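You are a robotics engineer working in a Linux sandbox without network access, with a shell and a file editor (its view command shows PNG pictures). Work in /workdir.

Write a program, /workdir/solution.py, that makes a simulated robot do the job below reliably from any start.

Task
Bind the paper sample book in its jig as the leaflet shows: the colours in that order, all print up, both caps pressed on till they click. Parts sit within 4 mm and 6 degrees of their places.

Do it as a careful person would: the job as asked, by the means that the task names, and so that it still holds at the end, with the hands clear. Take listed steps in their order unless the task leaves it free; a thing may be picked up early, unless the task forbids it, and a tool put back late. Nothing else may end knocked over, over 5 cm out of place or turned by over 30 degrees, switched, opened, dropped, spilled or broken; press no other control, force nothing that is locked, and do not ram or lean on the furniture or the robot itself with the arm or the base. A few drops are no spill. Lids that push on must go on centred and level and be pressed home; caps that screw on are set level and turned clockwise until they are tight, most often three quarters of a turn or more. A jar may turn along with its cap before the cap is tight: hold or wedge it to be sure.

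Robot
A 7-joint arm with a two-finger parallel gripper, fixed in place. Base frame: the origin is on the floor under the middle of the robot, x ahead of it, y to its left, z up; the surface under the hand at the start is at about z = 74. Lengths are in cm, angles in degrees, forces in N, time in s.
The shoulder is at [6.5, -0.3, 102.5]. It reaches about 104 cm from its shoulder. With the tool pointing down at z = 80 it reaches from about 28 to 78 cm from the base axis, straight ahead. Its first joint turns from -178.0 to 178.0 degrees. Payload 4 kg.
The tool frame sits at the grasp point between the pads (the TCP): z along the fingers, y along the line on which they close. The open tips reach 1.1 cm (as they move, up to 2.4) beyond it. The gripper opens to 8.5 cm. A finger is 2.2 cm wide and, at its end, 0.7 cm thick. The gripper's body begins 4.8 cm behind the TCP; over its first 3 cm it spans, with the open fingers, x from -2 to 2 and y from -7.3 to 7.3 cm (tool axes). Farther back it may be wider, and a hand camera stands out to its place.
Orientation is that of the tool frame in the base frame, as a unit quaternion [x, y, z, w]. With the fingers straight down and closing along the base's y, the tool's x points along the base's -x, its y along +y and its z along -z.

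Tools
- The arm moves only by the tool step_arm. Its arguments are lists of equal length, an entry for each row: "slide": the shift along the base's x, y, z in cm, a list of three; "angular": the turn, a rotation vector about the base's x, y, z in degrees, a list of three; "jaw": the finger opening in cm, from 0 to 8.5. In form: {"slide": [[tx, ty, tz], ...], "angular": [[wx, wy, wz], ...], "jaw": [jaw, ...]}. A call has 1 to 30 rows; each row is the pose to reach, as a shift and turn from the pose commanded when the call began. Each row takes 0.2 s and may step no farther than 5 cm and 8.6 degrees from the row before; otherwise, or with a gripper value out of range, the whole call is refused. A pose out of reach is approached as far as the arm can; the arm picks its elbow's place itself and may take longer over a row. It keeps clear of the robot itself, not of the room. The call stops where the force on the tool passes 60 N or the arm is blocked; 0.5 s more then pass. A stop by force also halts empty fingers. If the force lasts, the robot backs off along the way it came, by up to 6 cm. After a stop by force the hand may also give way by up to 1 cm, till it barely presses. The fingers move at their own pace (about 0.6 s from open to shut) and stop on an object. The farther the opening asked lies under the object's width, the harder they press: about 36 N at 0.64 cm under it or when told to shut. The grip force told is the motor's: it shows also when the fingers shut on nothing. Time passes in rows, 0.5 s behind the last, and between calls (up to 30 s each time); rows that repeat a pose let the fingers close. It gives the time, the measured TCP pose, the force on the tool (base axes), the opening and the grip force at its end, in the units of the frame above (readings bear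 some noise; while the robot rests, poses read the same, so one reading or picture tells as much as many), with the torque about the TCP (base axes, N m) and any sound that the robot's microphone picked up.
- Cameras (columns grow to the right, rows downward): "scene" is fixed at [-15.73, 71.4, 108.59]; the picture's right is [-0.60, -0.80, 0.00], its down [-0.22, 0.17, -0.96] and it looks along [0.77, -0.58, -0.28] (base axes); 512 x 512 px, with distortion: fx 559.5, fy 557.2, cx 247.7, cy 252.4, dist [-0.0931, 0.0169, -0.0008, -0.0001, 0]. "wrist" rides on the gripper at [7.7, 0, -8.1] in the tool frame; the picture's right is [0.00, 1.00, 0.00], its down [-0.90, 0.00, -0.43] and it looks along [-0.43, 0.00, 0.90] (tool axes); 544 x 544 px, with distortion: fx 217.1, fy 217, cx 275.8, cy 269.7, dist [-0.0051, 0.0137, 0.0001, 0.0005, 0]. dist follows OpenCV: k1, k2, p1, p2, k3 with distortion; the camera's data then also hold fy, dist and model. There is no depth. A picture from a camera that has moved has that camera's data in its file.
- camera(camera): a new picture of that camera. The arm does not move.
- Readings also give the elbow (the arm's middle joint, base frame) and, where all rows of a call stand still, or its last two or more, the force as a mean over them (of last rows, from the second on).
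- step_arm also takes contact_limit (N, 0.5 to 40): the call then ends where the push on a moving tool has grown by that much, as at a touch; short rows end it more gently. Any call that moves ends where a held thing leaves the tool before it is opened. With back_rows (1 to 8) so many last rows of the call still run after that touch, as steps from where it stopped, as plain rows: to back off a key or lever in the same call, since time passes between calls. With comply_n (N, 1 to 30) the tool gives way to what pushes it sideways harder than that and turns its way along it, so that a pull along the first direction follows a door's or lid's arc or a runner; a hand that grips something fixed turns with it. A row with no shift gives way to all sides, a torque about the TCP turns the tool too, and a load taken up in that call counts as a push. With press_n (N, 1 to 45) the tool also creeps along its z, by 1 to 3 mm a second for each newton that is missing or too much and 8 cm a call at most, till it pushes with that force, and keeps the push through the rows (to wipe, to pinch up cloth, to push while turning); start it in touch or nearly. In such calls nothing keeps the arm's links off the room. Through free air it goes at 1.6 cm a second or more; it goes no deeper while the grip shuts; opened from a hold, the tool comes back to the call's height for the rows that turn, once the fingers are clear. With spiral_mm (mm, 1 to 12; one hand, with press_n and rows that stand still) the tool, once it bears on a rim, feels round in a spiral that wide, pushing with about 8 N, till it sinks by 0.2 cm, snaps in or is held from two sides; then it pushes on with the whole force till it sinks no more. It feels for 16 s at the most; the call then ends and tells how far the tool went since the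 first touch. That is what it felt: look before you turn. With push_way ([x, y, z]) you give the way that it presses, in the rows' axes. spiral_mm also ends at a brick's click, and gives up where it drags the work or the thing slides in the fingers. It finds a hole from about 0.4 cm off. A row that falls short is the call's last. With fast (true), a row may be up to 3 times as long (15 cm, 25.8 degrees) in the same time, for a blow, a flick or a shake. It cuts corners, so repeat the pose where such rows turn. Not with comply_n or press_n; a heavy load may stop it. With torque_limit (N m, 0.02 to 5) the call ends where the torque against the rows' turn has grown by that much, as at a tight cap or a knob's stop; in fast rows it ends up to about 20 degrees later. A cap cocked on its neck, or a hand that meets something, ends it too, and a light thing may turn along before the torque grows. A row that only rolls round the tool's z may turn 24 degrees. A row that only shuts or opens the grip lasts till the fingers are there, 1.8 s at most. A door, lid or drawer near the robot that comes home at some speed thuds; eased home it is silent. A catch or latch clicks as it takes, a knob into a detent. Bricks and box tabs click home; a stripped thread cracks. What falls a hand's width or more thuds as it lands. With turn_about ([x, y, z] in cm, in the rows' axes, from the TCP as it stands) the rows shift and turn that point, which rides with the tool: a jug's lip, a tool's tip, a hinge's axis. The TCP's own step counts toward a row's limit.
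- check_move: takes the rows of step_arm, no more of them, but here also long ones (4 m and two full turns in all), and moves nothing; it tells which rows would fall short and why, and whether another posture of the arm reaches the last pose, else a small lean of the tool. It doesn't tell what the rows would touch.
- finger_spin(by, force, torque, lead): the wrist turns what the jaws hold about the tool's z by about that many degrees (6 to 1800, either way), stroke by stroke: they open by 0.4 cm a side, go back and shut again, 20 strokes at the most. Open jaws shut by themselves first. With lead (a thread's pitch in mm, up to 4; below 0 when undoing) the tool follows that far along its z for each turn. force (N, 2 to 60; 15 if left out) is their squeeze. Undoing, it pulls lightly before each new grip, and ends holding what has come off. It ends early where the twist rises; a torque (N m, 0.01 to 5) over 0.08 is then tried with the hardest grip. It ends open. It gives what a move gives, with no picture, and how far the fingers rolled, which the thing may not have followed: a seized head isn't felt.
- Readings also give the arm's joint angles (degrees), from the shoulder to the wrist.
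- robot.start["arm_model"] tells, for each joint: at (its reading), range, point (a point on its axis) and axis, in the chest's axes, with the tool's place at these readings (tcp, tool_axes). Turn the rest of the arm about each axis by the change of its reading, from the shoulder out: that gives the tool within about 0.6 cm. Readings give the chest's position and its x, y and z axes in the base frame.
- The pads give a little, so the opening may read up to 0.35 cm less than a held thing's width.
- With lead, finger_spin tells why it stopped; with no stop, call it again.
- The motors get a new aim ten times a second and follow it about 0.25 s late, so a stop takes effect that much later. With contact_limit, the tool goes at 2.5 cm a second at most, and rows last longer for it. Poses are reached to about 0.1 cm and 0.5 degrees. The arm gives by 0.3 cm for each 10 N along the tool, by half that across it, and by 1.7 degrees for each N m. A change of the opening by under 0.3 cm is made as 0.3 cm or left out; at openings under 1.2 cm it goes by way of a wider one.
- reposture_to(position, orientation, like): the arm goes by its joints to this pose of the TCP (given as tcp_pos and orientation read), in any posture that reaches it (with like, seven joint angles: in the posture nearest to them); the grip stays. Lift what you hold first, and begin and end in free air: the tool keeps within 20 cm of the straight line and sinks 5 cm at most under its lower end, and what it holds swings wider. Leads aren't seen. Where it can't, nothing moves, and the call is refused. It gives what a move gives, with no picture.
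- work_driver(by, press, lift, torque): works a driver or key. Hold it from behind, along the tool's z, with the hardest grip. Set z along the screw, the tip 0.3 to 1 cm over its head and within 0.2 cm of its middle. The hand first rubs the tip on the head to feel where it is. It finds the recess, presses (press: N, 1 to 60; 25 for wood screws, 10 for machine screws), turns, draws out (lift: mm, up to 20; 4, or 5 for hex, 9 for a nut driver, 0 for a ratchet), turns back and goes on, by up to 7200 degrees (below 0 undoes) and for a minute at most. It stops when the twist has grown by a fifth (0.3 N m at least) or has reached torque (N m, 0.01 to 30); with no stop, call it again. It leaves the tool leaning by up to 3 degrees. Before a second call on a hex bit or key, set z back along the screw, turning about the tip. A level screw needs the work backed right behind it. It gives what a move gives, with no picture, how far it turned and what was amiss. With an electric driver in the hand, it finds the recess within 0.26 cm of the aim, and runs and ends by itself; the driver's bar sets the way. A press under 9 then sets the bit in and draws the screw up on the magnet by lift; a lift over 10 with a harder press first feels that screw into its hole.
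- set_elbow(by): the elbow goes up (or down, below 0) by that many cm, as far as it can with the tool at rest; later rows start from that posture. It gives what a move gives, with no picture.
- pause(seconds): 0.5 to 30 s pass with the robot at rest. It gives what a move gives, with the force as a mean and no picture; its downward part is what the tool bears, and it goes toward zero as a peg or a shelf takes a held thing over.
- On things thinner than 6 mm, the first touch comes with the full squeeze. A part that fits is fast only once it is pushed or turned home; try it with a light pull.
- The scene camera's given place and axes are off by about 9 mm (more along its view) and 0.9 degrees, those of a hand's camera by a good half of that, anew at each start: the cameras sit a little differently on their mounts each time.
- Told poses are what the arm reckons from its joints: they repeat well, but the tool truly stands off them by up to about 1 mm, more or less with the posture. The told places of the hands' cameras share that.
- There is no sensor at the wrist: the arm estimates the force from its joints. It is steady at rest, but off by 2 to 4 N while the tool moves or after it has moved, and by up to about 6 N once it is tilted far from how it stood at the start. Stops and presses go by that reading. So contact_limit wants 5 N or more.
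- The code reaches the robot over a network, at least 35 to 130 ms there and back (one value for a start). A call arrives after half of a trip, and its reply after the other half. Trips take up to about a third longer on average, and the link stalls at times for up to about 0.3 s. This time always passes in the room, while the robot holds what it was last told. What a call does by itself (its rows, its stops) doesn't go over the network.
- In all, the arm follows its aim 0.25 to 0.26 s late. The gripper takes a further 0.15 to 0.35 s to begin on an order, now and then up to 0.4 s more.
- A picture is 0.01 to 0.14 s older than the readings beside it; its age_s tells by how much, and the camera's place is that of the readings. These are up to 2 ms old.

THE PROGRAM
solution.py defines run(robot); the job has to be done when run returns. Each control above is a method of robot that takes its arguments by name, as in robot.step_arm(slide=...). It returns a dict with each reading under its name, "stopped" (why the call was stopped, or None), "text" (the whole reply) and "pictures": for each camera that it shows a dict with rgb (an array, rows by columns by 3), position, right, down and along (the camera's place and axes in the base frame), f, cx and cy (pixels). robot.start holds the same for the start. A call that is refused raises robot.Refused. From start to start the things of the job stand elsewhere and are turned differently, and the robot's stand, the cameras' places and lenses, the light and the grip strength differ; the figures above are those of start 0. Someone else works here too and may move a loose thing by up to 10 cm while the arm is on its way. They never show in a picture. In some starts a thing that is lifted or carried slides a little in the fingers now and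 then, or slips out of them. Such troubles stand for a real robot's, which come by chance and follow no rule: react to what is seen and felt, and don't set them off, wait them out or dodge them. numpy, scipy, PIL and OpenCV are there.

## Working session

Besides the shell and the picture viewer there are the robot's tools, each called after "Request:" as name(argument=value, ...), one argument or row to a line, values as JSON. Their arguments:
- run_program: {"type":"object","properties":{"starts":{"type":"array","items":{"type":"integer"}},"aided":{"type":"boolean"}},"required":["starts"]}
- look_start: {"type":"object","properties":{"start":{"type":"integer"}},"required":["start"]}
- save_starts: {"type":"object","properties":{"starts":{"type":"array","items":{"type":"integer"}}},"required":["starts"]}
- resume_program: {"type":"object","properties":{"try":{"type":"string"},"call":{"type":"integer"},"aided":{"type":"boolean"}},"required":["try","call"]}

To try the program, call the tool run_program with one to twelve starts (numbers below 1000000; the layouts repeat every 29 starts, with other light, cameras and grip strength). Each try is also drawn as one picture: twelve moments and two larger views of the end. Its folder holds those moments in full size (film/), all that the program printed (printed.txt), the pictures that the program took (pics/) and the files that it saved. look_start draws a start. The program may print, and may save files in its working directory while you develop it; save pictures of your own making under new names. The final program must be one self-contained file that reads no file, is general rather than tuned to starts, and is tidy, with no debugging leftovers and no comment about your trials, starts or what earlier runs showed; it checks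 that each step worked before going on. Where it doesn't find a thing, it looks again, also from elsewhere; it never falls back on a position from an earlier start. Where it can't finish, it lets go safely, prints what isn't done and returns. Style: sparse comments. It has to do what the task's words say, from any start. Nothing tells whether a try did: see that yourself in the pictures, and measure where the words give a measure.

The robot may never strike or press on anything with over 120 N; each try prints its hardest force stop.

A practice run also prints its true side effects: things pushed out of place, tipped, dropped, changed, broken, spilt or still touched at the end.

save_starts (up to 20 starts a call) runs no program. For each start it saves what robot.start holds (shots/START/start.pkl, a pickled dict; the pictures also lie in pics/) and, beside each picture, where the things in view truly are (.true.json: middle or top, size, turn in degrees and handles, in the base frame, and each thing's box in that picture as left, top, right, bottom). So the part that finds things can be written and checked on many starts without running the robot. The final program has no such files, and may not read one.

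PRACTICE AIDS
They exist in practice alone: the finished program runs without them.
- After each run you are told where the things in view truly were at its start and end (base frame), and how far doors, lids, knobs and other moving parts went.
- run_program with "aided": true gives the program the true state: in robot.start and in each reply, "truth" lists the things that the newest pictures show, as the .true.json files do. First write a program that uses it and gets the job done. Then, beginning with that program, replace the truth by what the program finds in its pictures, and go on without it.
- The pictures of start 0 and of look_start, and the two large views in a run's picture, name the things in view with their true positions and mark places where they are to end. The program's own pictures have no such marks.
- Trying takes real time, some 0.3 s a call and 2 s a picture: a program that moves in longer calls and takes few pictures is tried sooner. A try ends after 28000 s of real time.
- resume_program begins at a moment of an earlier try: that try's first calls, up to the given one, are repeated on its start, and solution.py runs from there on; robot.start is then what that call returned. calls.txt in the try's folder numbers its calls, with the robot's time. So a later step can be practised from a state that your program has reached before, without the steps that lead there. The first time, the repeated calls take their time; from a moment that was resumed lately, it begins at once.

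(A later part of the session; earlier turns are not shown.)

```bash
cd /workdir && ls && wc -l src/*.py && cat src/a_head.py src/b_view.py
```

```text
__pycache__
ba.py
base.py
cam.py
capv.py
col.py
dev_hook.py
ed.py
exp
kin.py
lf.sh
lg.sh
mk.sh
mock.py
mont.py
off.py
pics
rs.py
runs
shots
sm.py
sn.py
solution.py
src
src_v1
src_v2
start0
stats_.py
su.sh
t1.py
t10.py
t11.py
t12.py
t13.py
t14.py
t15.py
t16.py
t17.py
t18.py
t2.py
t3.py
t4.py
t5.py
t6.py
t7.py
t8.py
t9.py
tab.py
v
  129 src/a_head.py
  276 src/b_view.py
  148 src/c_brass.py
  199 src/d_arm.py
   47 src/e_calib.py
  137 src/f_parts.py
  272 src/g_bench.py
  514 src/h_job.py
 1722 total
"""Binds the paper sample book: posts into the jig, ten leaves over them, two caps on top.

Lengths are in cm, angles in degrees. A pose is a pair (position, rotation matrix).
"""
from contextlib import suppress
from dataclasses import dataclass

import cv2
import numpy as np
from scipy.ndimage import gaussian_filter1d
from scipy.optimize import least_squares
from scipy.spatial.transform import Rotation

# The leaflet's order, from the bottom up, with each leaf's colour beside the tray's wood.
LEAVES = {
    'grey': (0.85, 0.88, 0.97), 'purple': (0.86, 0.66, 1.31), 'blue': (0.55, 0.91, 1.56),
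    'green': (0.55, 1.04, 0.72), 'yellow': (1.33, 1.38, 0.67), 'orange': (1.29, 0.92, 0.51),
    'red': (1.21, 0.46, 0.49), 'pink': (1.34, 0.98, 1.32), 'white': (1.42, 1.56, 1.84),
    'black': (0.39, 0.42, 0.49)}
WOOD = np.array([1.12, 1.0, 0.83])

BENCH_Z = 74.0
HOLE_X, HOLE_Y = 5.55, 1.7
POST_LENGTH, POST_RADIUS, TIP_RADIUS = 7.6, 0.3, 0.2
HEAD_RADIUS, HEAD_HEIGHT = 0.8, 0.6
CAP_RADIUS, CAP_HEIGHT = 0.8, 1.2
CAMERA_AT = np.array([7.7, 0.0, -8.1])
UP = np.array([0.0, 0.0, 1.0])
ATTEMPTS = 5


@dataclass(frozen=True)
class Plate:
    """A box with its origin in the middle of its top; its two holes, if any, are at the +x end."""
    length: float
    width: float
    height: float
    hole: float = 0.0
    round: bool = False


PAD = Plate(13.5, 5.6, 0.7, 0.36)
BOARD = Plate(13.5, 5.6, 0.3, 0.36)
JIG = Plate(18.0, 9.0, 2.2, 0.86)
TRAY = Plate(84.0, 32.0, 1.2)
RAIL = Plate(0.7, 9.5, 0.7)
HOLDER = Plate(2.8, 2.8, 0.7)
LEAFLET_ZONE = Plate(84.0, 20.0, 27.0)
RAIL_X, SOCKET_DEPTH = 3.7, 0.6
HOLES = np.array([[HOLE_X, HOLE_Y, 0.0], [HOLE_X, -HOLE_Y, 0.0]])


class Trouble(Exception):
    """A step did not work."""


class OutOfReach(Trouble):
    """The arm fell short of a pose."""


def plate_of(name):
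    return BOARD if name in ('grey', 'black') else PAD


def unit(v):
    return v / np.linalg.norm(v, axis=-1, keepdims=True)


def turn(degrees):
    return cv2.Rodrigues(np.radians(np.array(degrees, float)))[0]


def turn_of(R):
    return Rotation.from_matrix(R).as_rotvec(degrees=True)


def heading(yaw):
    return np.array([np.cos(np.radians(yaw)), np.sin(np.radians(yaw)), 0.0])


def yaw_of(v):
    return np.degrees(np.arctan2(v[1], v[0]))


def wrap(angle):
    return (angle + 180) % 360 - 180


def at_height(p, z):
    return np.array([p[0], p[1], z])


def gap(a, b):
    return np.hypot(a[0] - b[0], a[1] - b[1])


def compose(a, b):
    return a[0] + a[1] @ b[0], a[1] @ b[1]


def inverse(pose):
    return -pose[1].T @ pose[0], pose[1].T


def spot(pose, x=0.0, y=0.0, z=0.0):
    return pose[0] + pose[1] @ [x, y, z]


def covers(plate, pose, p, margin=0.0):
    x, y, _ = spot(inverse(pose), *p)
    return abs(x) < plate.length / 2 + margin and abs(y) < plate.width / 2 + margin


def angle_between(a, b):
    return np.degrees(np.arccos(np.clip(unit(a) @ unit(b), -1, 1)))


def tool_yaw(R):
    return yaw_of(np.cross(UP, R[:, 1]))


def tool_axes(yaw, tilt=0.0):
    """Fingers down with the camera on the side of yaw; a positive tilt raises the camera."""
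    return turn([0, 0, yaw]) @ turn([0, -tilt, 0]) @ np.diag([1.0, -1.0, -1.0])


def tip_reach(opening):
    return np.interp(opening, [0, 1.7, 2.5, 4.0, 5.65, 7.05, 8.5], [2.45, 2.46, 2.42, 2.29, 2.02, 1.67, 1.13])


class View:
    """A hand camera picture. lens holds the corrections: shift, turn, focal length, centre."""

    def __init__(self, picture, lens, tool, opening):
        self.rgb = picture['rgb'].astype(np.float32)
        self.brass = 600 * (self.rgb[..., :2].min(-1) - self.rgb[..., 2]) / (self.rgb.sum(-1) + 30)
        self.picture, self.tool, self.opening = picture, tool, opening
        axes = np.array([picture['right'], picture['down'], picture['along']], float).T
        self.told = np.array(picture['position'], float), Rotation.from_matrix(axes).as_matrix()
        self.dist = np.array(picture.get('dist', np.zeros(5)), float)
        self.correct(lens)

    def correct(self, lens):
        pic = self.picture
        self.p = self.told[0] + self.told[1] @ lens[:3]
        self.R = self.told[1] @ turn(lens[3:6])
        self.f = np.array([pic['f'], pic.get('fy', pic['f'])]) + lens[6]
        self.c = np.array([pic['cx'], pic['cy']]) - 0.5 + lens[7:9]
        self.hand_uv = self.project(self.tool[0] + self.tool[1] @ [1.1, 0, tip_reach(self.opening)])

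    def project(self, points):
        local = (np.asarray(points, float) - self.p) @ self.R
        depth = np.maximum(local[..., 2], 1e-3)
        x, y = np.clip(local[..., 0] / depth, -3, 3), np.clip(local[..., 1] / depth, -3, 3)
        k1, k2, p1, p2, k3 = self.dist
        r2 = x * x + y * y
        radial = 1 + r2 * (k1 + r2 * (k2 + r2 * k3))
        return self.c + self.f * np.stack([x * radial + 2 * p1 * x * y + p2 * (r2 + 2 * x * x),
                                           y * radial + 2 * p2 * x * y + p1 * (r2 + 2 * y * y)], -1)

    def clear(self, uv):
        """Whether pixels lie in the picture and are not hidden by the gripper."""
        inside = np.all((uv > 4) & (uv < np.array(self.rgb.shape[1::-1]) - 5), -1)
        across, below = np.abs(uv[..., 0] - self.hand_uv[0]), uv[..., 1] - self.hand_uv[1]
        inner = 8.1 * self.opening - 1
        outer = 9.3 * self.opening + 34 + 0.8 * np.maximum(below, 0)
        return inside & ((below < -2) | ((across < inner) & (below < 105)) | ((across > outer) & (below < 45)))

    def sample(self, uv, image=None):
        flat = uv.reshape(-1, uv.shape[-2], 2).astype(np.float32)
        image = self.rgb if image is None else image
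        values = cv2.remap(image, flat, None, cv2.INTER_LINEAR, borderMode=cv2.BORDER_REPLICATE)
        return values.reshape(uv.shape[:-1] + image.shape[2:])

    def colour(self, points):
        """The median colour at those of the points that can be seen."""
        uv = self.project(points)
        seen = self.clear(uv)
        return np.median(self.sample(uv[seen]), 0) if seen.any() else np.full(3, np.nan)

    def chart(self, centre, radius, scale, image=None):
        """The level plane through centre as seen from above: places, colours, visibility."""
        steps = np.arange(-int(radius * scale), int(radius * scale) + 1) / scale
        places = centre + np.stack(np.meshgrid(steps, steps) + (np.zeros((len(steps),) * 2),), -1)
        uv = self.project(places)
        return places, self.sample(uv, image), self.clear(uv)

    def edges(self, uv, normal, span, image):
        """The offset of the best edge along each normal, and how strong it is."""
        steps = np.arange(-span - 1.5, span + 1.6, 0.25)
        profile = self.sample(uv[:, None] + steps[:, None] * normal[:, None], image)
        slope = 4 * gaussian_filter1d(profile, 2.4, axis=1, order=1, mode='nearest')
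        strength = np.linalg.norm(slope, axis=-1) if slope.ndim == 3 else np.maximum(-slope, 0)
        left, mid, right = strength[:, :-2], strength[:, 1:-1], strength[:, 2:]
        steps = steps[1:-1]
        peaks = (mid >= left) & (mid > right) & (np.abs(steps) <= span)
        best = np.argmax(peaks * mid * np.exp(-0.7 * (steps / span) ** 2), 1)
        rows = np.arange(len(uv))
        a, b, c = left[rows, best], mid[rows, best], right[rows, best]
        offset = steps[best] + 0.125 * (c - a) / np.maximum(2 * b - a - c, 1e-6)
        return offset, b * peaks[rows, best]


def fit(views, outline, start, sigma, spans, channel=None, bloom=1e-3):
    """Fits a model to edges. outline(x, view) gives points, tangents, outward ways and weights.

    bloom is by how many pixels the whole outline may look too wide or too narrow.
    Returns the parameters and the share of the visible outline that lies on an edge.
    """
    start, sigma = np.array(start, float), np.array(sigma, float)
    x, share = start.copy(), 0.0
    nudges = np.diag(np.minimum(sigma, 1.0) * 0.01)
    for span in spans:
        rows, offsets, weights, total = [], [], [], 0.0
        for view in views:
            points, tangent, outward, weight = outline(x, view)
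            uv = view.project(points)
            weight = weight * view.clear(uv)
            total += np.minimum(2 * weight, 1).sum()
            along = view.project(points + 0.01 * tangent) - uv
            normal = unit(along[:, ::-1] * [1, -1] + 1e-9)
            normal *= np.sign(np.sum(normal * (view.project(points + 0.01 * outward) - uv), 1))[:, None]
            offset, strength = view.edges(uv, normal, span, channel and channel(view, span))
            weight = weight * np.clip(strength / 4 - 0.5, 0, 1)
            moved = [view.project(outline(x + d, view)[0]) - uv for d in nudges]
            rows.append(np.sum(np.array(moved) * normal, -1).T / nudges.diagonal())
            offsets.append(np.where(weight > 0, offset, 0))
            weights.append(weight)
        J, offset, weight = np.vstack(rows), np.concatenate(offsets), np.concatenate(weights)
        J, prior, step = np.c_[J, np.ones(len(J))], np.r_[sigma, bloom] ** -2.0, np.zeros(len(x) + 1)
        for scale in np.geomspace(span, max(span / 6, 0.3), 5):
            w = weight / (1 + ((offset - J @ step) / scale) ** 2) ** 2 / scale ** 2
            step = np.linalg.solve(J.T * w @ J + np.diag(prior), J.T * w @ offset + np.r_[start - x, 0] * prior)
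        x += step[:-1]
        share = np.sum(np.minimum(2 * weight, 1) * (np.abs(offset - J @ step) < 0.8)) / max(total, 20)
    return x, share


def circle(centre, R, radius, count=24):
    angles = np.arange(count) * 2 * np.pi / count
    out = np.outer(np.cos(angles), R[:, 0]) + np.outer(np.sin(angles), R[:, 1])
    return centre + radius * out, np.cross(R[:, 2], out), out, np.ones(count)


def join(parts):
    return [np.concatenate(column) for column in zip(*parts)]


def plate_outline(plate, pose, view, holes=True):
    p, R = pose
    half = plate.length / 2, plate.width / 2
    parts = []
    for axis, sign in ((0, 1), (0, -1), (1, 1), (1, -1)):
        out, along = sign * R[:, axis], R[:, 1 - axis]
        steps = np.linspace(0.3 - half[1 - axis], half[1 - axis] - 0.3, 20 + 10 * axis)
        points = p + half[axis] * out + np.outer(steps, along)
        # A side face that shows as a sliver blurs the top's edge.
        sight = view.p - points
        sliver = view.f[0] * plate.height * (sight @ out) / np.sum(sight ** 2, 1)
        weight = np.where(sliver < 0.5, 1.0, np.where(sliver < 4, 0.05, 0.5))
        parts.append((points, np.tile(along, (len(steps), 1)), np.tile(out, (len(steps), 1)), weight))
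    if holes:
        parts += [circle(p + R @ hole, R, plate.hole) for hole in HOLES]
    return join(parts)


def fit_pose(views, outline, pose, sigma, spans, frame=None, **options):
    """Refines a pose; sigma bounds its shift and turn along the axes of frame, or along its own."""
    frame = frame or pose
    local = compose(inverse(frame), pose)

    def moved(x):
        return compose(compose(frame, (x[:3], turn(x[3:]))), local)

    x, share = fit(views, lambda x, view: outline(moved(x), view), np.zeros(6), sigma, spans, **options)
    return moved(x), share


def fit_plate(views, plate, pose, sigma, spans, holes=True, **options):
    return fit_pose(views, lambda at, view: plate_outline(plate, at, view, holes), pose, sigma, spans, **options)


def find_rectangles(view, plate, centre, radius):
    """Level poses at which all four sides of the plate's top lie on edges, the best first."""
    scale = 4
    places, colours, seen = view.chart(centre, radius, scale)
    smooth = cv2.GaussianBlur(np.log(colours + 25), (0, 0), 0.7)
    gx, gy = cv2.Sobel(smooth, -1, 1, 0) / 8, cv2.Sobel(smooth, -1, 0, 1) / 8
    diff, mixed = np.sum(gx * gx - gy * gy, -1) * seen, np.sum(2 * gx * gy, -1) * seen
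    size = len(places)
    a, b = round(plate.length * scale / 2), round(plate.width * scale / 2)
    best, best_yaw = np.zeros((size, size), np.float32), np.zeros((size, size))
    for yaw in range(0, 180, 3):
        M = cv2.getRotationMatrix2D(((size - 1) / 2,) * 2, yaw, 1)
        ends = cv2.warpAffine(diff * np.float32(np.cos(np.radians(2 * yaw)))
                              + mixed * np.float32(np.sin(np.radians(2 * yaw))), M, (size, size))
        sides = cv2.blur(cv2.dilate(np.clip(-ends, 0, 0.01) ** 0.5, np.ones((3, 1))), (2 * a - 1, 1))
        ends = cv2.blur(cv2.dilate(np.clip(ends, 0, 0.01) ** 0.5, np.ones((1, 3))), (1, 2 * b - 1))
        score = 10 * (np.roll(sides, b, 0) * np.roll(sides, -b, 0) * np.roll(ends, a, 1) * np.roll(ends, -a, 1)).clip(0) ** 0.25
        score = cv2.warpAffine(cv2.blur(score, (3, 3)), M, (size, size), flags=cv2.WARP_INVERSE_MAP | cv2.INTER_LINEAR)
        best_yaw[score > best] = yaw
        best = np.maximum(best, score)
    peaks = np.argwhere((best == cv2.dilate(best, np.ones((9, 9)))) & (best > 0.5))
    peaks = sorted(map(tuple, peaks), key=lambda ij: -best[ij])[:100]
    return [(places[ij], turn([0, 0, best_yaw[ij]])) for ij in peaks]


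def on_plate(pose, xs, ys):
    return pose[0] + np.array([[x, y, 0.0] for x in xs for y in ys]) @ pose[1].T


def hole_contrast(view, plate, pose):
    """How much darker than their surroundings the plate's holes are, the fainter of the two."""
    centres = pose[0] + HOLES @ pose[1].T
    if not view.clear(view.project(centres)).all():
        return 0.0
    shifts = on_plate((np.zeros(3), pose[1]), np.linspace(-0.4, 0.4, 5), np.linspace(-0.3, 0.3, 5))
    centres = (centres[:, None] + shifts).reshape(-1, 1, 3)
    ring = circle(np.zeros(3), pose[1], 1.0, 10)[0]
    inner = view.sample(view.project(centres + 0.45 * plate.hole * ring)).sum(-1).mean(1)
    outer = np.percentile(view.sample(view.project(centres + (plate.hole + 0.4) * ring)).sum(-1), 20, axis=1)
    return (1 - inner / (outer + 1)).reshape(2, -1).min(0).max()


def name_leaf(view, pose):
    """The leaf that the colour within the rectangle fits best, and the misfit."""
    patches = np.log(1 + np.array([view.colour(on_plate(pose, np.linspace(x - 1.5, x + 1.5, 7), (y - 1, y, y + 1)))
                                   for x in (-4.6, 0, 4.6) for y in (-1.2, 1.2)]))
    if np.isnan(patches).any():
        return None, np.inf
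    colour = np.median(patches, 0)
    around = view.sample(view.project(on_plate(pose, np.linspace(-12, 12, 25), np.linspace(-8, 8, 17))))
    tint = np.log(around / WOOD + 1e-3)
    woody = np.ptp(tint, axis=1) < 0.16
    level = np.percentile(tint[woody, 2], 60) if woody.sum() > 20 else np.log(185)
    gains = np.linspace(-0.7, 0.5, 25)
    misfits = {}
    for name, ratio in LEAVES.items():
        expected = np.minimum(np.log(WOOD * ratio) + level + gains[:, None], np.log(255))
        misfits[name] = np.hypot(np.linalg.norm(colour - expected, axis=1), 0.5 * gains).min()
    name = min(misfits, key=misfits.get)
    return name, misfits[name] + np.median(np.abs(patches - colour).max(1))


def tint_of(view, pose):
    return np.log(1 + view.colour(on_plate(pose, np.linspace(-6, 4.5, 22), np.linspace(-2.4, 2.4, 9))))


def tint_distance(a, b):
    return np.linalg.norm(a - b - 0.6 * np.mean(a - b))


def print_offset(view, pose):
    """How far along the leaf the light print on it lies."""
    xs, ys = np.linspace(-6, 6, 49), np.linspace(-2, 2, 17)
    red = view.sample(view.project(on_plate(pose, xs, ys)))[:, 0].reshape(len(xs), len(ys))
    ink = np.maximum(red - 1.3 * np.median(red), 0).sum(1)
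    return ink @ xs / (ink.sum() + 1e-6)


def reversed_pose(pose):
    return pose[0], pose[1] @ turn([0, 0, 180])


def in_sight(view, plate, pose):
    rim = on_plate(pose, np.linspace(-0.55, 0.55, 5) * plate.length, (-plate.width / 2, plate.width / 2))
    return view.clear(view.project(rim)).all()


LEVEL = (0.5, 0.5, 1e-3, 1e-2, 1e-2, 4)


def find_leaves(view, centre, radius):
    """Maps the names of the leaves that lie flat around centre (at their undersides) to poses."""
    found = {}
    for pose in find_rectangles(view, PAD, centre + 0.6 * UP, radius):
        name, misfit = name_leaf(view, pose)
        if name in found or misfit > 0.33 or not in_sight(view, PAD, pose):
            continue
        plate = plate_of(name)
        pose = at_height(pose[0], centre[2] + plate.height), pose[1]
        pose, share = fit_plate([view], plate, pose, LEVEL, (4, 2), holes=False)
        if name == 'black':
            evidence = [-print_offset(view, way) / 5 for way in (pose, reversed_pose(pose))]
        else:
            evidence = [hole_contrast(view, plate, way) for way in (pose, reversed_pose(pose))]
        if share > 0.45 and max(evidence) > 0.12:
            pose = pose if evidence[0] > evidence[1] else reversed_pose(pose)
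            found[name] = fit_plate([view], plate, pose, LEVEL, (2, 1.5))[0]
    return found


def find_jig(view, centre, radius):
    """The empty jig's pose, if it shows around centre (at its top)."""
    for pose in find_rectangles(view, JIG, centre, radius):
        top = view.sample(view.project(on_plate(pose, np.linspace(-7.5, 3.5, 8), np.linspace(-3, 3, 5))))
        steely = (np.ptp(top, axis=1) < 0.25 * top.max(1)) & (top[:, 2] > 0.88 * top[:, 0]) & (top.max(1) > 70)
        if steely.mean() < 0.85 or not in_sight(view, JIG, pose):
            continue
        pose, share = fit_plate([view], JIG, pose, LEVEL, (4, 2), holes=False)
        pose = max((pose, reversed_pose(pose)), key=lambda way: hole_contrast(view, JIG, way))
        if share > 0.45 and hole_contrast(view, JIG, pose) > 0.25:
            return fit_plate([view], JIG, pose, LEVEL, (2, 1.5))[0]
    return None
```

```bash
cd /workdir && cat src/c_brass.py src/d_arm.py
```

```text
def frame_along(axis):
    side = unit(np.cross(axis, [1.0, 0, 0] if abs(axis[0]) < 0.7 else [0, 1.0, 0]))
    return np.column_stack([side, np.cross(axis, side), axis])


def flanks(base, axis, radius, spots, view):
    """The two outlines of a cylinder's side, at the given distances along its axis."""
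    sight = view.p - base
    sight -= axis * (sight @ axis)
    reach = np.linalg.norm(sight) + 1e-9
    lean = min(radius / reach, 1.0)
    parts = []
    for sign in (-1, 1):
        out = (lean * sight + sign * np.sqrt(1 - lean ** 2) * np.cross(axis, sight)) / reach
        parts.append((base + np.outer(spots, axis) + radius * out, np.tile(axis, (len(spots), 1)),
                      np.tile(out, (len(spots), 1)), np.full(len(spots), float(lean < 0.5))))
    return join(parts)


def rim(centre, R, facing, radius, view):
    """The part of a cylinder's rim that stands against the background; facing is +1 or -1 along z."""
    points, tangent, out, _ = circle(centre, R, radius, 32)
    sight, end = unit(view.p - points), facing * R[:, 2]
    side, face = np.sum(sight * out, 1), sight @ end
    outward = out * np.abs(face)[:, None] + end * np.abs(side)[:, None]
    return points, tangent, outward, 1.0 * (side * face < 0.02)


def silhouette(points, centre, view, count=40):
    """The outline of a small convex body that is given by points on it."""
    ray = centre - view.p
    side = unit(np.cross(view.R[:, 1], ray))
    normals = circle(np.zeros(3), np.column_stack([side, np.cross(unit(ray), side), unit(ray)]), 1.0, 3 * count)[0]
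    flat = (points - view.p) * (ray @ ray / ((points - view.p) @ ray))[:, None] - ray
    ways = normals[::3]
    reach = (flat @ normals.T).max(0) / np.maximum(ways @ normals.T, 1e-6)
    out = normals[reach.argmin(1)]
    return centre + reach.min(1)[:, None] * ways, np.cross(unit(ray), out), out, np.ones(count)


def turned_outline(profile, pose, view):
    return silhouette(np.vstack([circle(spot(pose, z=z), pose[1], radius, 32)[0] for radius, z in profile]), pose[0], view)


def cap_outline(pose, view):
    """A cap's pose has its origin at the middle and z towards the domed end."""
    return turned_outline(((CAP_RADIUS, -0.6), (CAP_RADIUS, 0.38), (0.72, 0.47), (0.5, 0.55), (0.2, 0.6)), pose, view)


def stub_outline(pose, view):
    """The end of a post that stands out of the full book, with the origin just under its tip."""
    points, tangent, outward, _ = turned_outline(((POST_RADIUS, -0.5), (POST_RADIUS, 0.05), (TIP_RADIUS, 0.2)), pose, view)
    return points, tangent, outward, 1.0 * (outward[:, 2] > -0.12)


def brass_channel(view, span):
    """Brass stands out best by its hue, but its edge lies more truly in the plain picture."""
    return view.brass if span > 1.5 else None


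def stands_out(view, p):
    """Whether there is a small brass thing at p."""
    inner, outer = (np.median(view.sample(view.project(circle(p, view.R, radius)[0]), view.brass)) for radius in (0.45, 1.5))
    return inner > outer + 20


def bore_contrast(view, centre, R):
    inner, outer = (view.sample(view.project(circle(centre, R, radius, 16)[0]))[:, :2].sum(1) for radius in (0.17, 0.57))
    return 1 - np.percentile(inner, 30) / np.percentile(outer, 15)


def find_tip(view, expected, radius):
    """Where a post's flat tip shows as a light disc in a darker ring, or None."""
    steps = np.linspace(-radius, radius, int(radius / 0.02) + 1)
    centres = on_plate((expected, np.eye(3)), steps, steps)
    ring, green = circle(np.zeros(3), np.eye(3), 1.0, 16)[0], np.ascontiguousarray(view.rgb[..., 1])
    inner, outer = (np.log(view.sample(view.project(centres[:, None] + r * ring), green) + 20) for r in (0.13, 0.27))
    contrast = np.minimum(inner - outer, 0.2).mean(1) - inner.std(1)
    best = centres[np.argmax(contrast)]
    x, share = fit([view], lambda x, _: circle(best + [x[0], x[1], 0], np.eye(3), TIP_RADIUS + x[2]),
                   np.zeros(3), (0.05, 0.05, 0.02), (1.5, 1), lambda *_: green)
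    print('  disc', best + [x[0], x[1], 0] - expected, round(x[2], 3), round(contrast.max(), 2), round(share, 2))
    return best + [x[0], x[1], 0] if contrast.max() > 0.04 and share > 0.6 else None


def post_outline(pose, view, sunk=False):
    """A post's pose has its origin under the head and z along the shaft."""
    p, R = pose
    axis = R[:, 2]
    shoulder = p + HEAD_HEIGHT * axis
    head = circle(shoulder, R, HEAD_RADIUS, 32) if sunk else rim(shoulder, R, 1, HEAD_RADIUS, view)
    toward = unit(np.cross(axis, np.cross(view.p - p, axis)))
    behind_shaft = (head[2] @ toward < 0) & (np.abs((head[0] - p) @ np.cross(axis, toward)) < POST_RADIUS + 0.15)
    parts = [head[:3] + (head[3] * ~behind_shaft,)]
    if not sunk:
        parts.append(rim(p, R, -1, HEAD_RADIUS, view))
    spots = np.linspace(HEAD_HEIGHT + 0.3, POST_LENGTH - 0.5, 24)
    shaft = flanks(p, axis, POST_RADIUS, spots, view)
    ray = shaft[0] - view.p
    beyond = view.p + ray * ((shoulder - view.p) @ axis / (ray @ axis + 1e-9))[:, None]
    shaft[3] *= np.linalg.norm(beyond - shoulder, axis=1) > HEAD_RADIUS + 0.1
    return join(parts + [shaft])


def brass_spots(views, centre, radius, heights):
    """Places where all views that see them show a small brass thing, with scores, the best first."""
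    scale, spots = 5, []
    disc = cv2.getStructuringElement(cv2.MORPH_ELLIPSE, (17, 17))
    for z in heights:
        total, least, count = 0, np.inf, 0
        for view in views:
            places, brass, seen = view.chart(at_height(centre, z), radius, scale, view.brass)
            brass = cv2.GaussianBlur(brass, (0, 0), 0.8)
            blob = cv2.GaussianBlur(cv2.morphologyEx(brass, cv2.MORPH_TOPHAT, disc), (0, 0), 2.2)
            seen &= np.linalg.norm((places - view.p)[..., :2], axis=-1) < 1.2 * (view.p[2] - z)
            seen = cv2.erode(seen.astype(np.uint8), np.ones((5, 5))) > 0
            total, count = total + blob * seen, count + seen
            least = np.minimum(least, np.where(seen, blob, np.inf))
        score = np.where(count > 0, 0.7 * least + 0.3 * total / np.maximum(count, 1), 0).astype(np.float32)
        for ij in map(tuple, np.argwhere((score == cv2.dilate(score, disc)) & (score > 18))):
            spots.append((score[ij], places[ij]))
    kept = []
    for score, place in sorted(spots, key=lambda spot: -spot[0]):
        if all(gap(place, other) > 1.5 for _, other in kept):
            kept.append((score, place))
    return kept


def shaft_from(views, head):
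    """The level way from a lying post's head along which its shaft shows best."""
    ways = np.array([heading(yaw) for yaw in range(0, 360, 3)])
    lines = head + np.linspace(1.5, 6, 10)[:, None] * (ways - 0.07 * UP)[:, None]
    return ways[np.argmax(sum(np.percentile(view.sample(view.project(lines), view.brass), 30, axis=1) for view in views))]


def has_shaft(views, place):
    """Whether a thin brass rod rises from the place."""
    line = place + np.outer(np.linspace(2.5, 6.5, 9), UP)
    ridges = []
    for view in views:
        if gap(view.p, place) < 4 or not view.clear(view.project(line)).all():
            continue
        side = unit(np.cross(UP, view.p - place))
        band = view.sample(view.project(line[:, None] + np.outer(np.linspace(-1.2, 1.2, 25), side)), view.brass)
        ridges.append(np.median(band[:, 7:18].max(1) - np.maximum(band[:, :3].mean(1), band[:, -3:].mean(1))))
    return bool(ridges) and np.median(ridges) > 15



WRIST, REACH = 30.95, 72.3


class Kinematics:
    def __init__(self, start):
        model = start['arm_model']
        self.at = np.array(model['at'], float)
        self.low, self.high = np.array(model['range'], float).T
        self.point = np.array(model['point'], float) + start['chest position']
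        self.axis = unit(np.array(model['axis'], float))
        self.tcp = np.array(model['tcp'], float) + start['chest position']
        self.axes = Rotation.from_matrix(np.array(model['tool_axes'], float).T).as_matrix()
        self.shoulder = at_height(self.point[0], self.point[1][2])

    def forward(self, q):
        R, t, points, axes = np.eye(3), np.zeros(3), [], []
        for axis, point, angle in zip(self.axis, self.point, q - self.at):
            points.append(R @ point + t)
            axes.append(R @ axis)
            step = turn(axis * angle)
            t, R = t + R @ (point - step @ point), R @ step
        return R @ self.tcp + t, R @ self.axes, np.array(points), np.array(axes)

    def solve(self, p, R, q):
        free = [0, 1, 3, 4, 5, 6]
        for _ in range(40):
            tcp, tool, points, axes = self.forward(q)
            error = np.r_[p - tcp, 30 * cv2.Rodrigues(R @ tool.T)[0].ravel()]
            if np.abs(error).max() < 0.01:
                return wrap(q)
            J = np.c_[np.cross(axes, tcp - points), 30 * axes].T[:, free]
            step = np.degrees(np.linalg.solve(J.T @ J + 0.5 * np.eye(6), J.T @ error))
            q[free] += step * min(1, 25 / np.abs(step).max())
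        return None

    def posture(self, p, R):
        """An elbow-up posture for the pose, clear of the joints' ends, or None."""
        azimuth = yaw_of(p - WRIST * R[:, 2] - self.shoulder)
        roll = np.degrees(np.arctan2(-R[0, 1], R[1, 1])) - azimuth + 180
        for swing in (0, 20, -20, 40, -40, 60, -60, 80, -80):
            q = self.solve(p, R, np.array([azimuth + swing / 2, 35, swing, 75, 0, 70, roll], float))
            if q is None and swing == 0:
                return None
            if q is not None and q[3] > 13 and np.all((q > self.low + 12) & (q < self.high - 12)):
                return q
        return None


class Arm:
    """Keeps track of the commanded pose (p, R), which the rows of a call start from."""

    def __init__(self, robot):
        self.robot, self.reading = robot, robot.start
        self.kinematics = Kinematics(robot.start)
        self.p, self.R = self.pose
        self.jaw = 8.5
        self.lens = np.zeros(9)
        self.clicked = False

    @property
    def pose(self):
        return np.array(self.reading['tcp_pos'], float), Rotation.from_quat(self.reading['orientation']).as_matrix()

    @property
    def opening(self):
        return self.reading['gripper_width']

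    def wrist(self, p, R):
        return p - WRIST * R[:, 2] - self.kinematics.shoulder

    def azimuth(self, p):
        return yaw_of(p - self.kinematics.shoulder)

    def reaches(self, p, R, spare=0.0):
        return np.linalg.norm(self.wrist(p, R)) < REACH + 0.5 - spare and self.kinematics.posture(p, R) is not None

    def drawn_in(self, p, R):
        """p, shifted level towards the base as far as the arm's reach demands."""
        wrist = self.wrist(p, R)
        most = np.sqrt(max(REACH ** 2 - wrist[2] ** 2, 1))
        return p - at_height(wrist, 0) * max(0, 1 - most / np.hypot(*wrist[:2]))

    def follow(self, poses, jaw=None, **options):
        """Runs through the poses, a row each. Returns False where a touch that was asked for ends it."""
        self.jaw = self.jaw if jaw is None else jaw
        size = 30 if np.allclose(poses[0][1], poses[-1][1], atol=0.2) and len(poses) <= 30 else 24
        for first in range(0, len(poses), size):
            rows = poses[first:first + size]
            self.reading = self.robot.step_arm(slide=[(p - self.p).tolist() for p, _ in rows],
                                               angular=[turn_of(R @ self.R.T).tolist() for _, R in rows],
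                                               jaw=[float(self.jaw)] * len(rows), **options)
            text, stopped = self.reading['text'], self.reading['stopped']
            self.clicked |= any(line.startswith('heard') and ('snap' in line or 'click' in line) for line in text.splitlines())
            self.p, self.R = self.pose if stopped or 'out of reach' in text else rows[-1]
            if stopped and 'left the tool' in stopped:
                raise Trouble('it slipped out of the fingers')
            if stopped and options:
                return False
            if stopped:
                raise Trouble(f'the arm was stopped ({stopped})')
            if np.linalg.norm(self.p - rows[-1][0]) > 1 or np.linalg.norm(turn_of(self.R @ rows[-1][1].T)) > 4:
                raise OutOfReach('the arm does not reach there')
        return True

    def move(self, p=None, R=None, jaw=None, pace=3.0, hold=1, **options):
        """Moves in a straight line, by pace cm a row."""
        shift = np.zeros(3) if p is None else p - self.p
        swing = np.zeros(3) if R is None else turn_of(R @ self.R.T)
        count = max(1, int(np.ceil(max(np.linalg.norm(shift) / pace, np.linalg.norm(swing) / 7))))
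        shares = np.r_[np.arange(1, count + 1) / count, np.ones(hold)]
        return self.follow([(self.p + s * shift, turn(s * swing) @ self.R) for s in shares], jaw, **options)

    def settle(self, p, R, point):
        """Goes to the pose and takes out what remains of the error at a point of the tool frame."""
        self.move(p, R, pace=1.0)
        for _ in range(3):
            error = spot((p, R), *point) - spot(self.pose, *point)
            if np.hypot(*error[:2]) < 0.03:
                break
            self.move(self.p + 0.8 * at_height(error, 0))

    def touch(self, z, pace=0.25, force=6):
        """Goes down until z. Tells whether it met something on the way."""
        return not self.move(at_height(self.p, z), pace=pace, contact_limit=force)

    def press(self, force):
        """Pushes down on what the tool touches. The way slants inward, as the loaded arm gives outward."""
        self.move(self.p - 3.5 * UP - 0.4 * heading(self.azimuth(self.p)), pace=0.15, contact_limit=force)

    def grip(self, jaw):
        self.move(jaw=jaw, hold=3)

    def rise(self, z, pace=3.0):
        """Goes straight up to z, or as straight as the reach allows."""
        if z > self.p[2] + 0.05:
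            heights = np.linspace(self.p[2], z, int((z - self.p[2]) / pace) + 2)[1:]
            self.follow([(self.drawn_in(at_height(self.p, h), self.R), self.R) for h in np.r_[heights, z]])

    def unwind(self):
        """Goes by the joints to a plain posture high over the bench, out of any that is twisted."""
        with suppress(OutOfReach):
            self.rise(self.p[2] + 7)
        azimuth = float(np.clip(self.azimuth(self.p), -30, 75))
        p = at_height(self.kinematics.shoulder + 48 * heading(azimuth), BENCH_Z + 34)
        try:
            self.reading = self.robot.reposture_to(position=p.tolist(), like=[azimuth, 20, 0, 80, 0, 80, 0],
                                                   orientation=Rotation.from_matrix(tool_axes(azimuth)).as_quat().tolist())
        except self.robot.Refused as refusal:
            raise Trouble(f'the arm cannot unwind ({refusal})') from refusal
        self.p, self.R = self.pose

    def withdraw(self, z):
        try:
            self.rise(z)
        except OutOfReach:
            self.unwind()

    def arc(self, p, R):
        """The rows of a way round the base on which the last joint stays off its ends."""
        ends = []
        for at, axes in ((self.p, self.R), (p, R)):
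            wrist, yaw = self.wrist(at, axes), tool_yaw(axes)
            ends.append([np.hypot(*wrist[:2]), yaw_of(wrist), at[2], wrap(yaw - yaw_of(wrist)), turn([0, 0, -yaw]) @ axes])
        (*start, lean), (*end, last_lean) = ends
        start[3] += 360 * round((self.reading['joint angles'][6] - start[3]) / 360)
        end[3] = min((r for r in end[3] + np.array([-360, 0, 360]) if abs(r) < 190), key=lambda r: abs(r - start[3]))
        tip = turn_of(last_lean @ lean.T)

        def pose_at(share):
            radius, azimuth, z, roll = np.add(start, share * np.subtract(end, start))
            axes = turn([0, 0, azimuth + roll]) @ turn(share * tip) @ lean
            at = at_height(self.kinematics.shoulder + radius * heading(azimuth) + WRIST * axes[:, 2], z)
            return self.drawn_in(at, axes), axes

        for count in range(1, 200):
            poses = [pose_at(share) for share in np.linspace(0, 1, count + 1)]
            if all(np.linalg.norm(b[0] - a[0]) < 3.5 and np.linalg.norm(turn_of(b[1] @ a[1].T)) < 7
                   for a, b in zip(poses, poses[1:])):
                return poses[1:] + poses[-1:]

    def travel(self, p, R, safe_z, jaw=None):
        """Goes to the pose with the TCP at safe_z or higher on the way across."""
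        self.withdraw(safe_z)
        if abs(self.reading['joint angles'][4]) > 110:
            self.unwind()
        over = at_height(p, max(p[2], safe_z))
        try:
            self.follow(self.arc(over, R), jaw)
        except OutOfReach:
            self.unwind()
            self.follow(self.arc(over, R), jaw)
        if p[2] < safe_z - 0.05:
            self.move(self.drawn_in(p, R))

    def look(self):
        picture = self.robot.camera(camera='wrist')['pictures']['wrist']
        return View(picture, self.lens, self.pose, self.opening)
```

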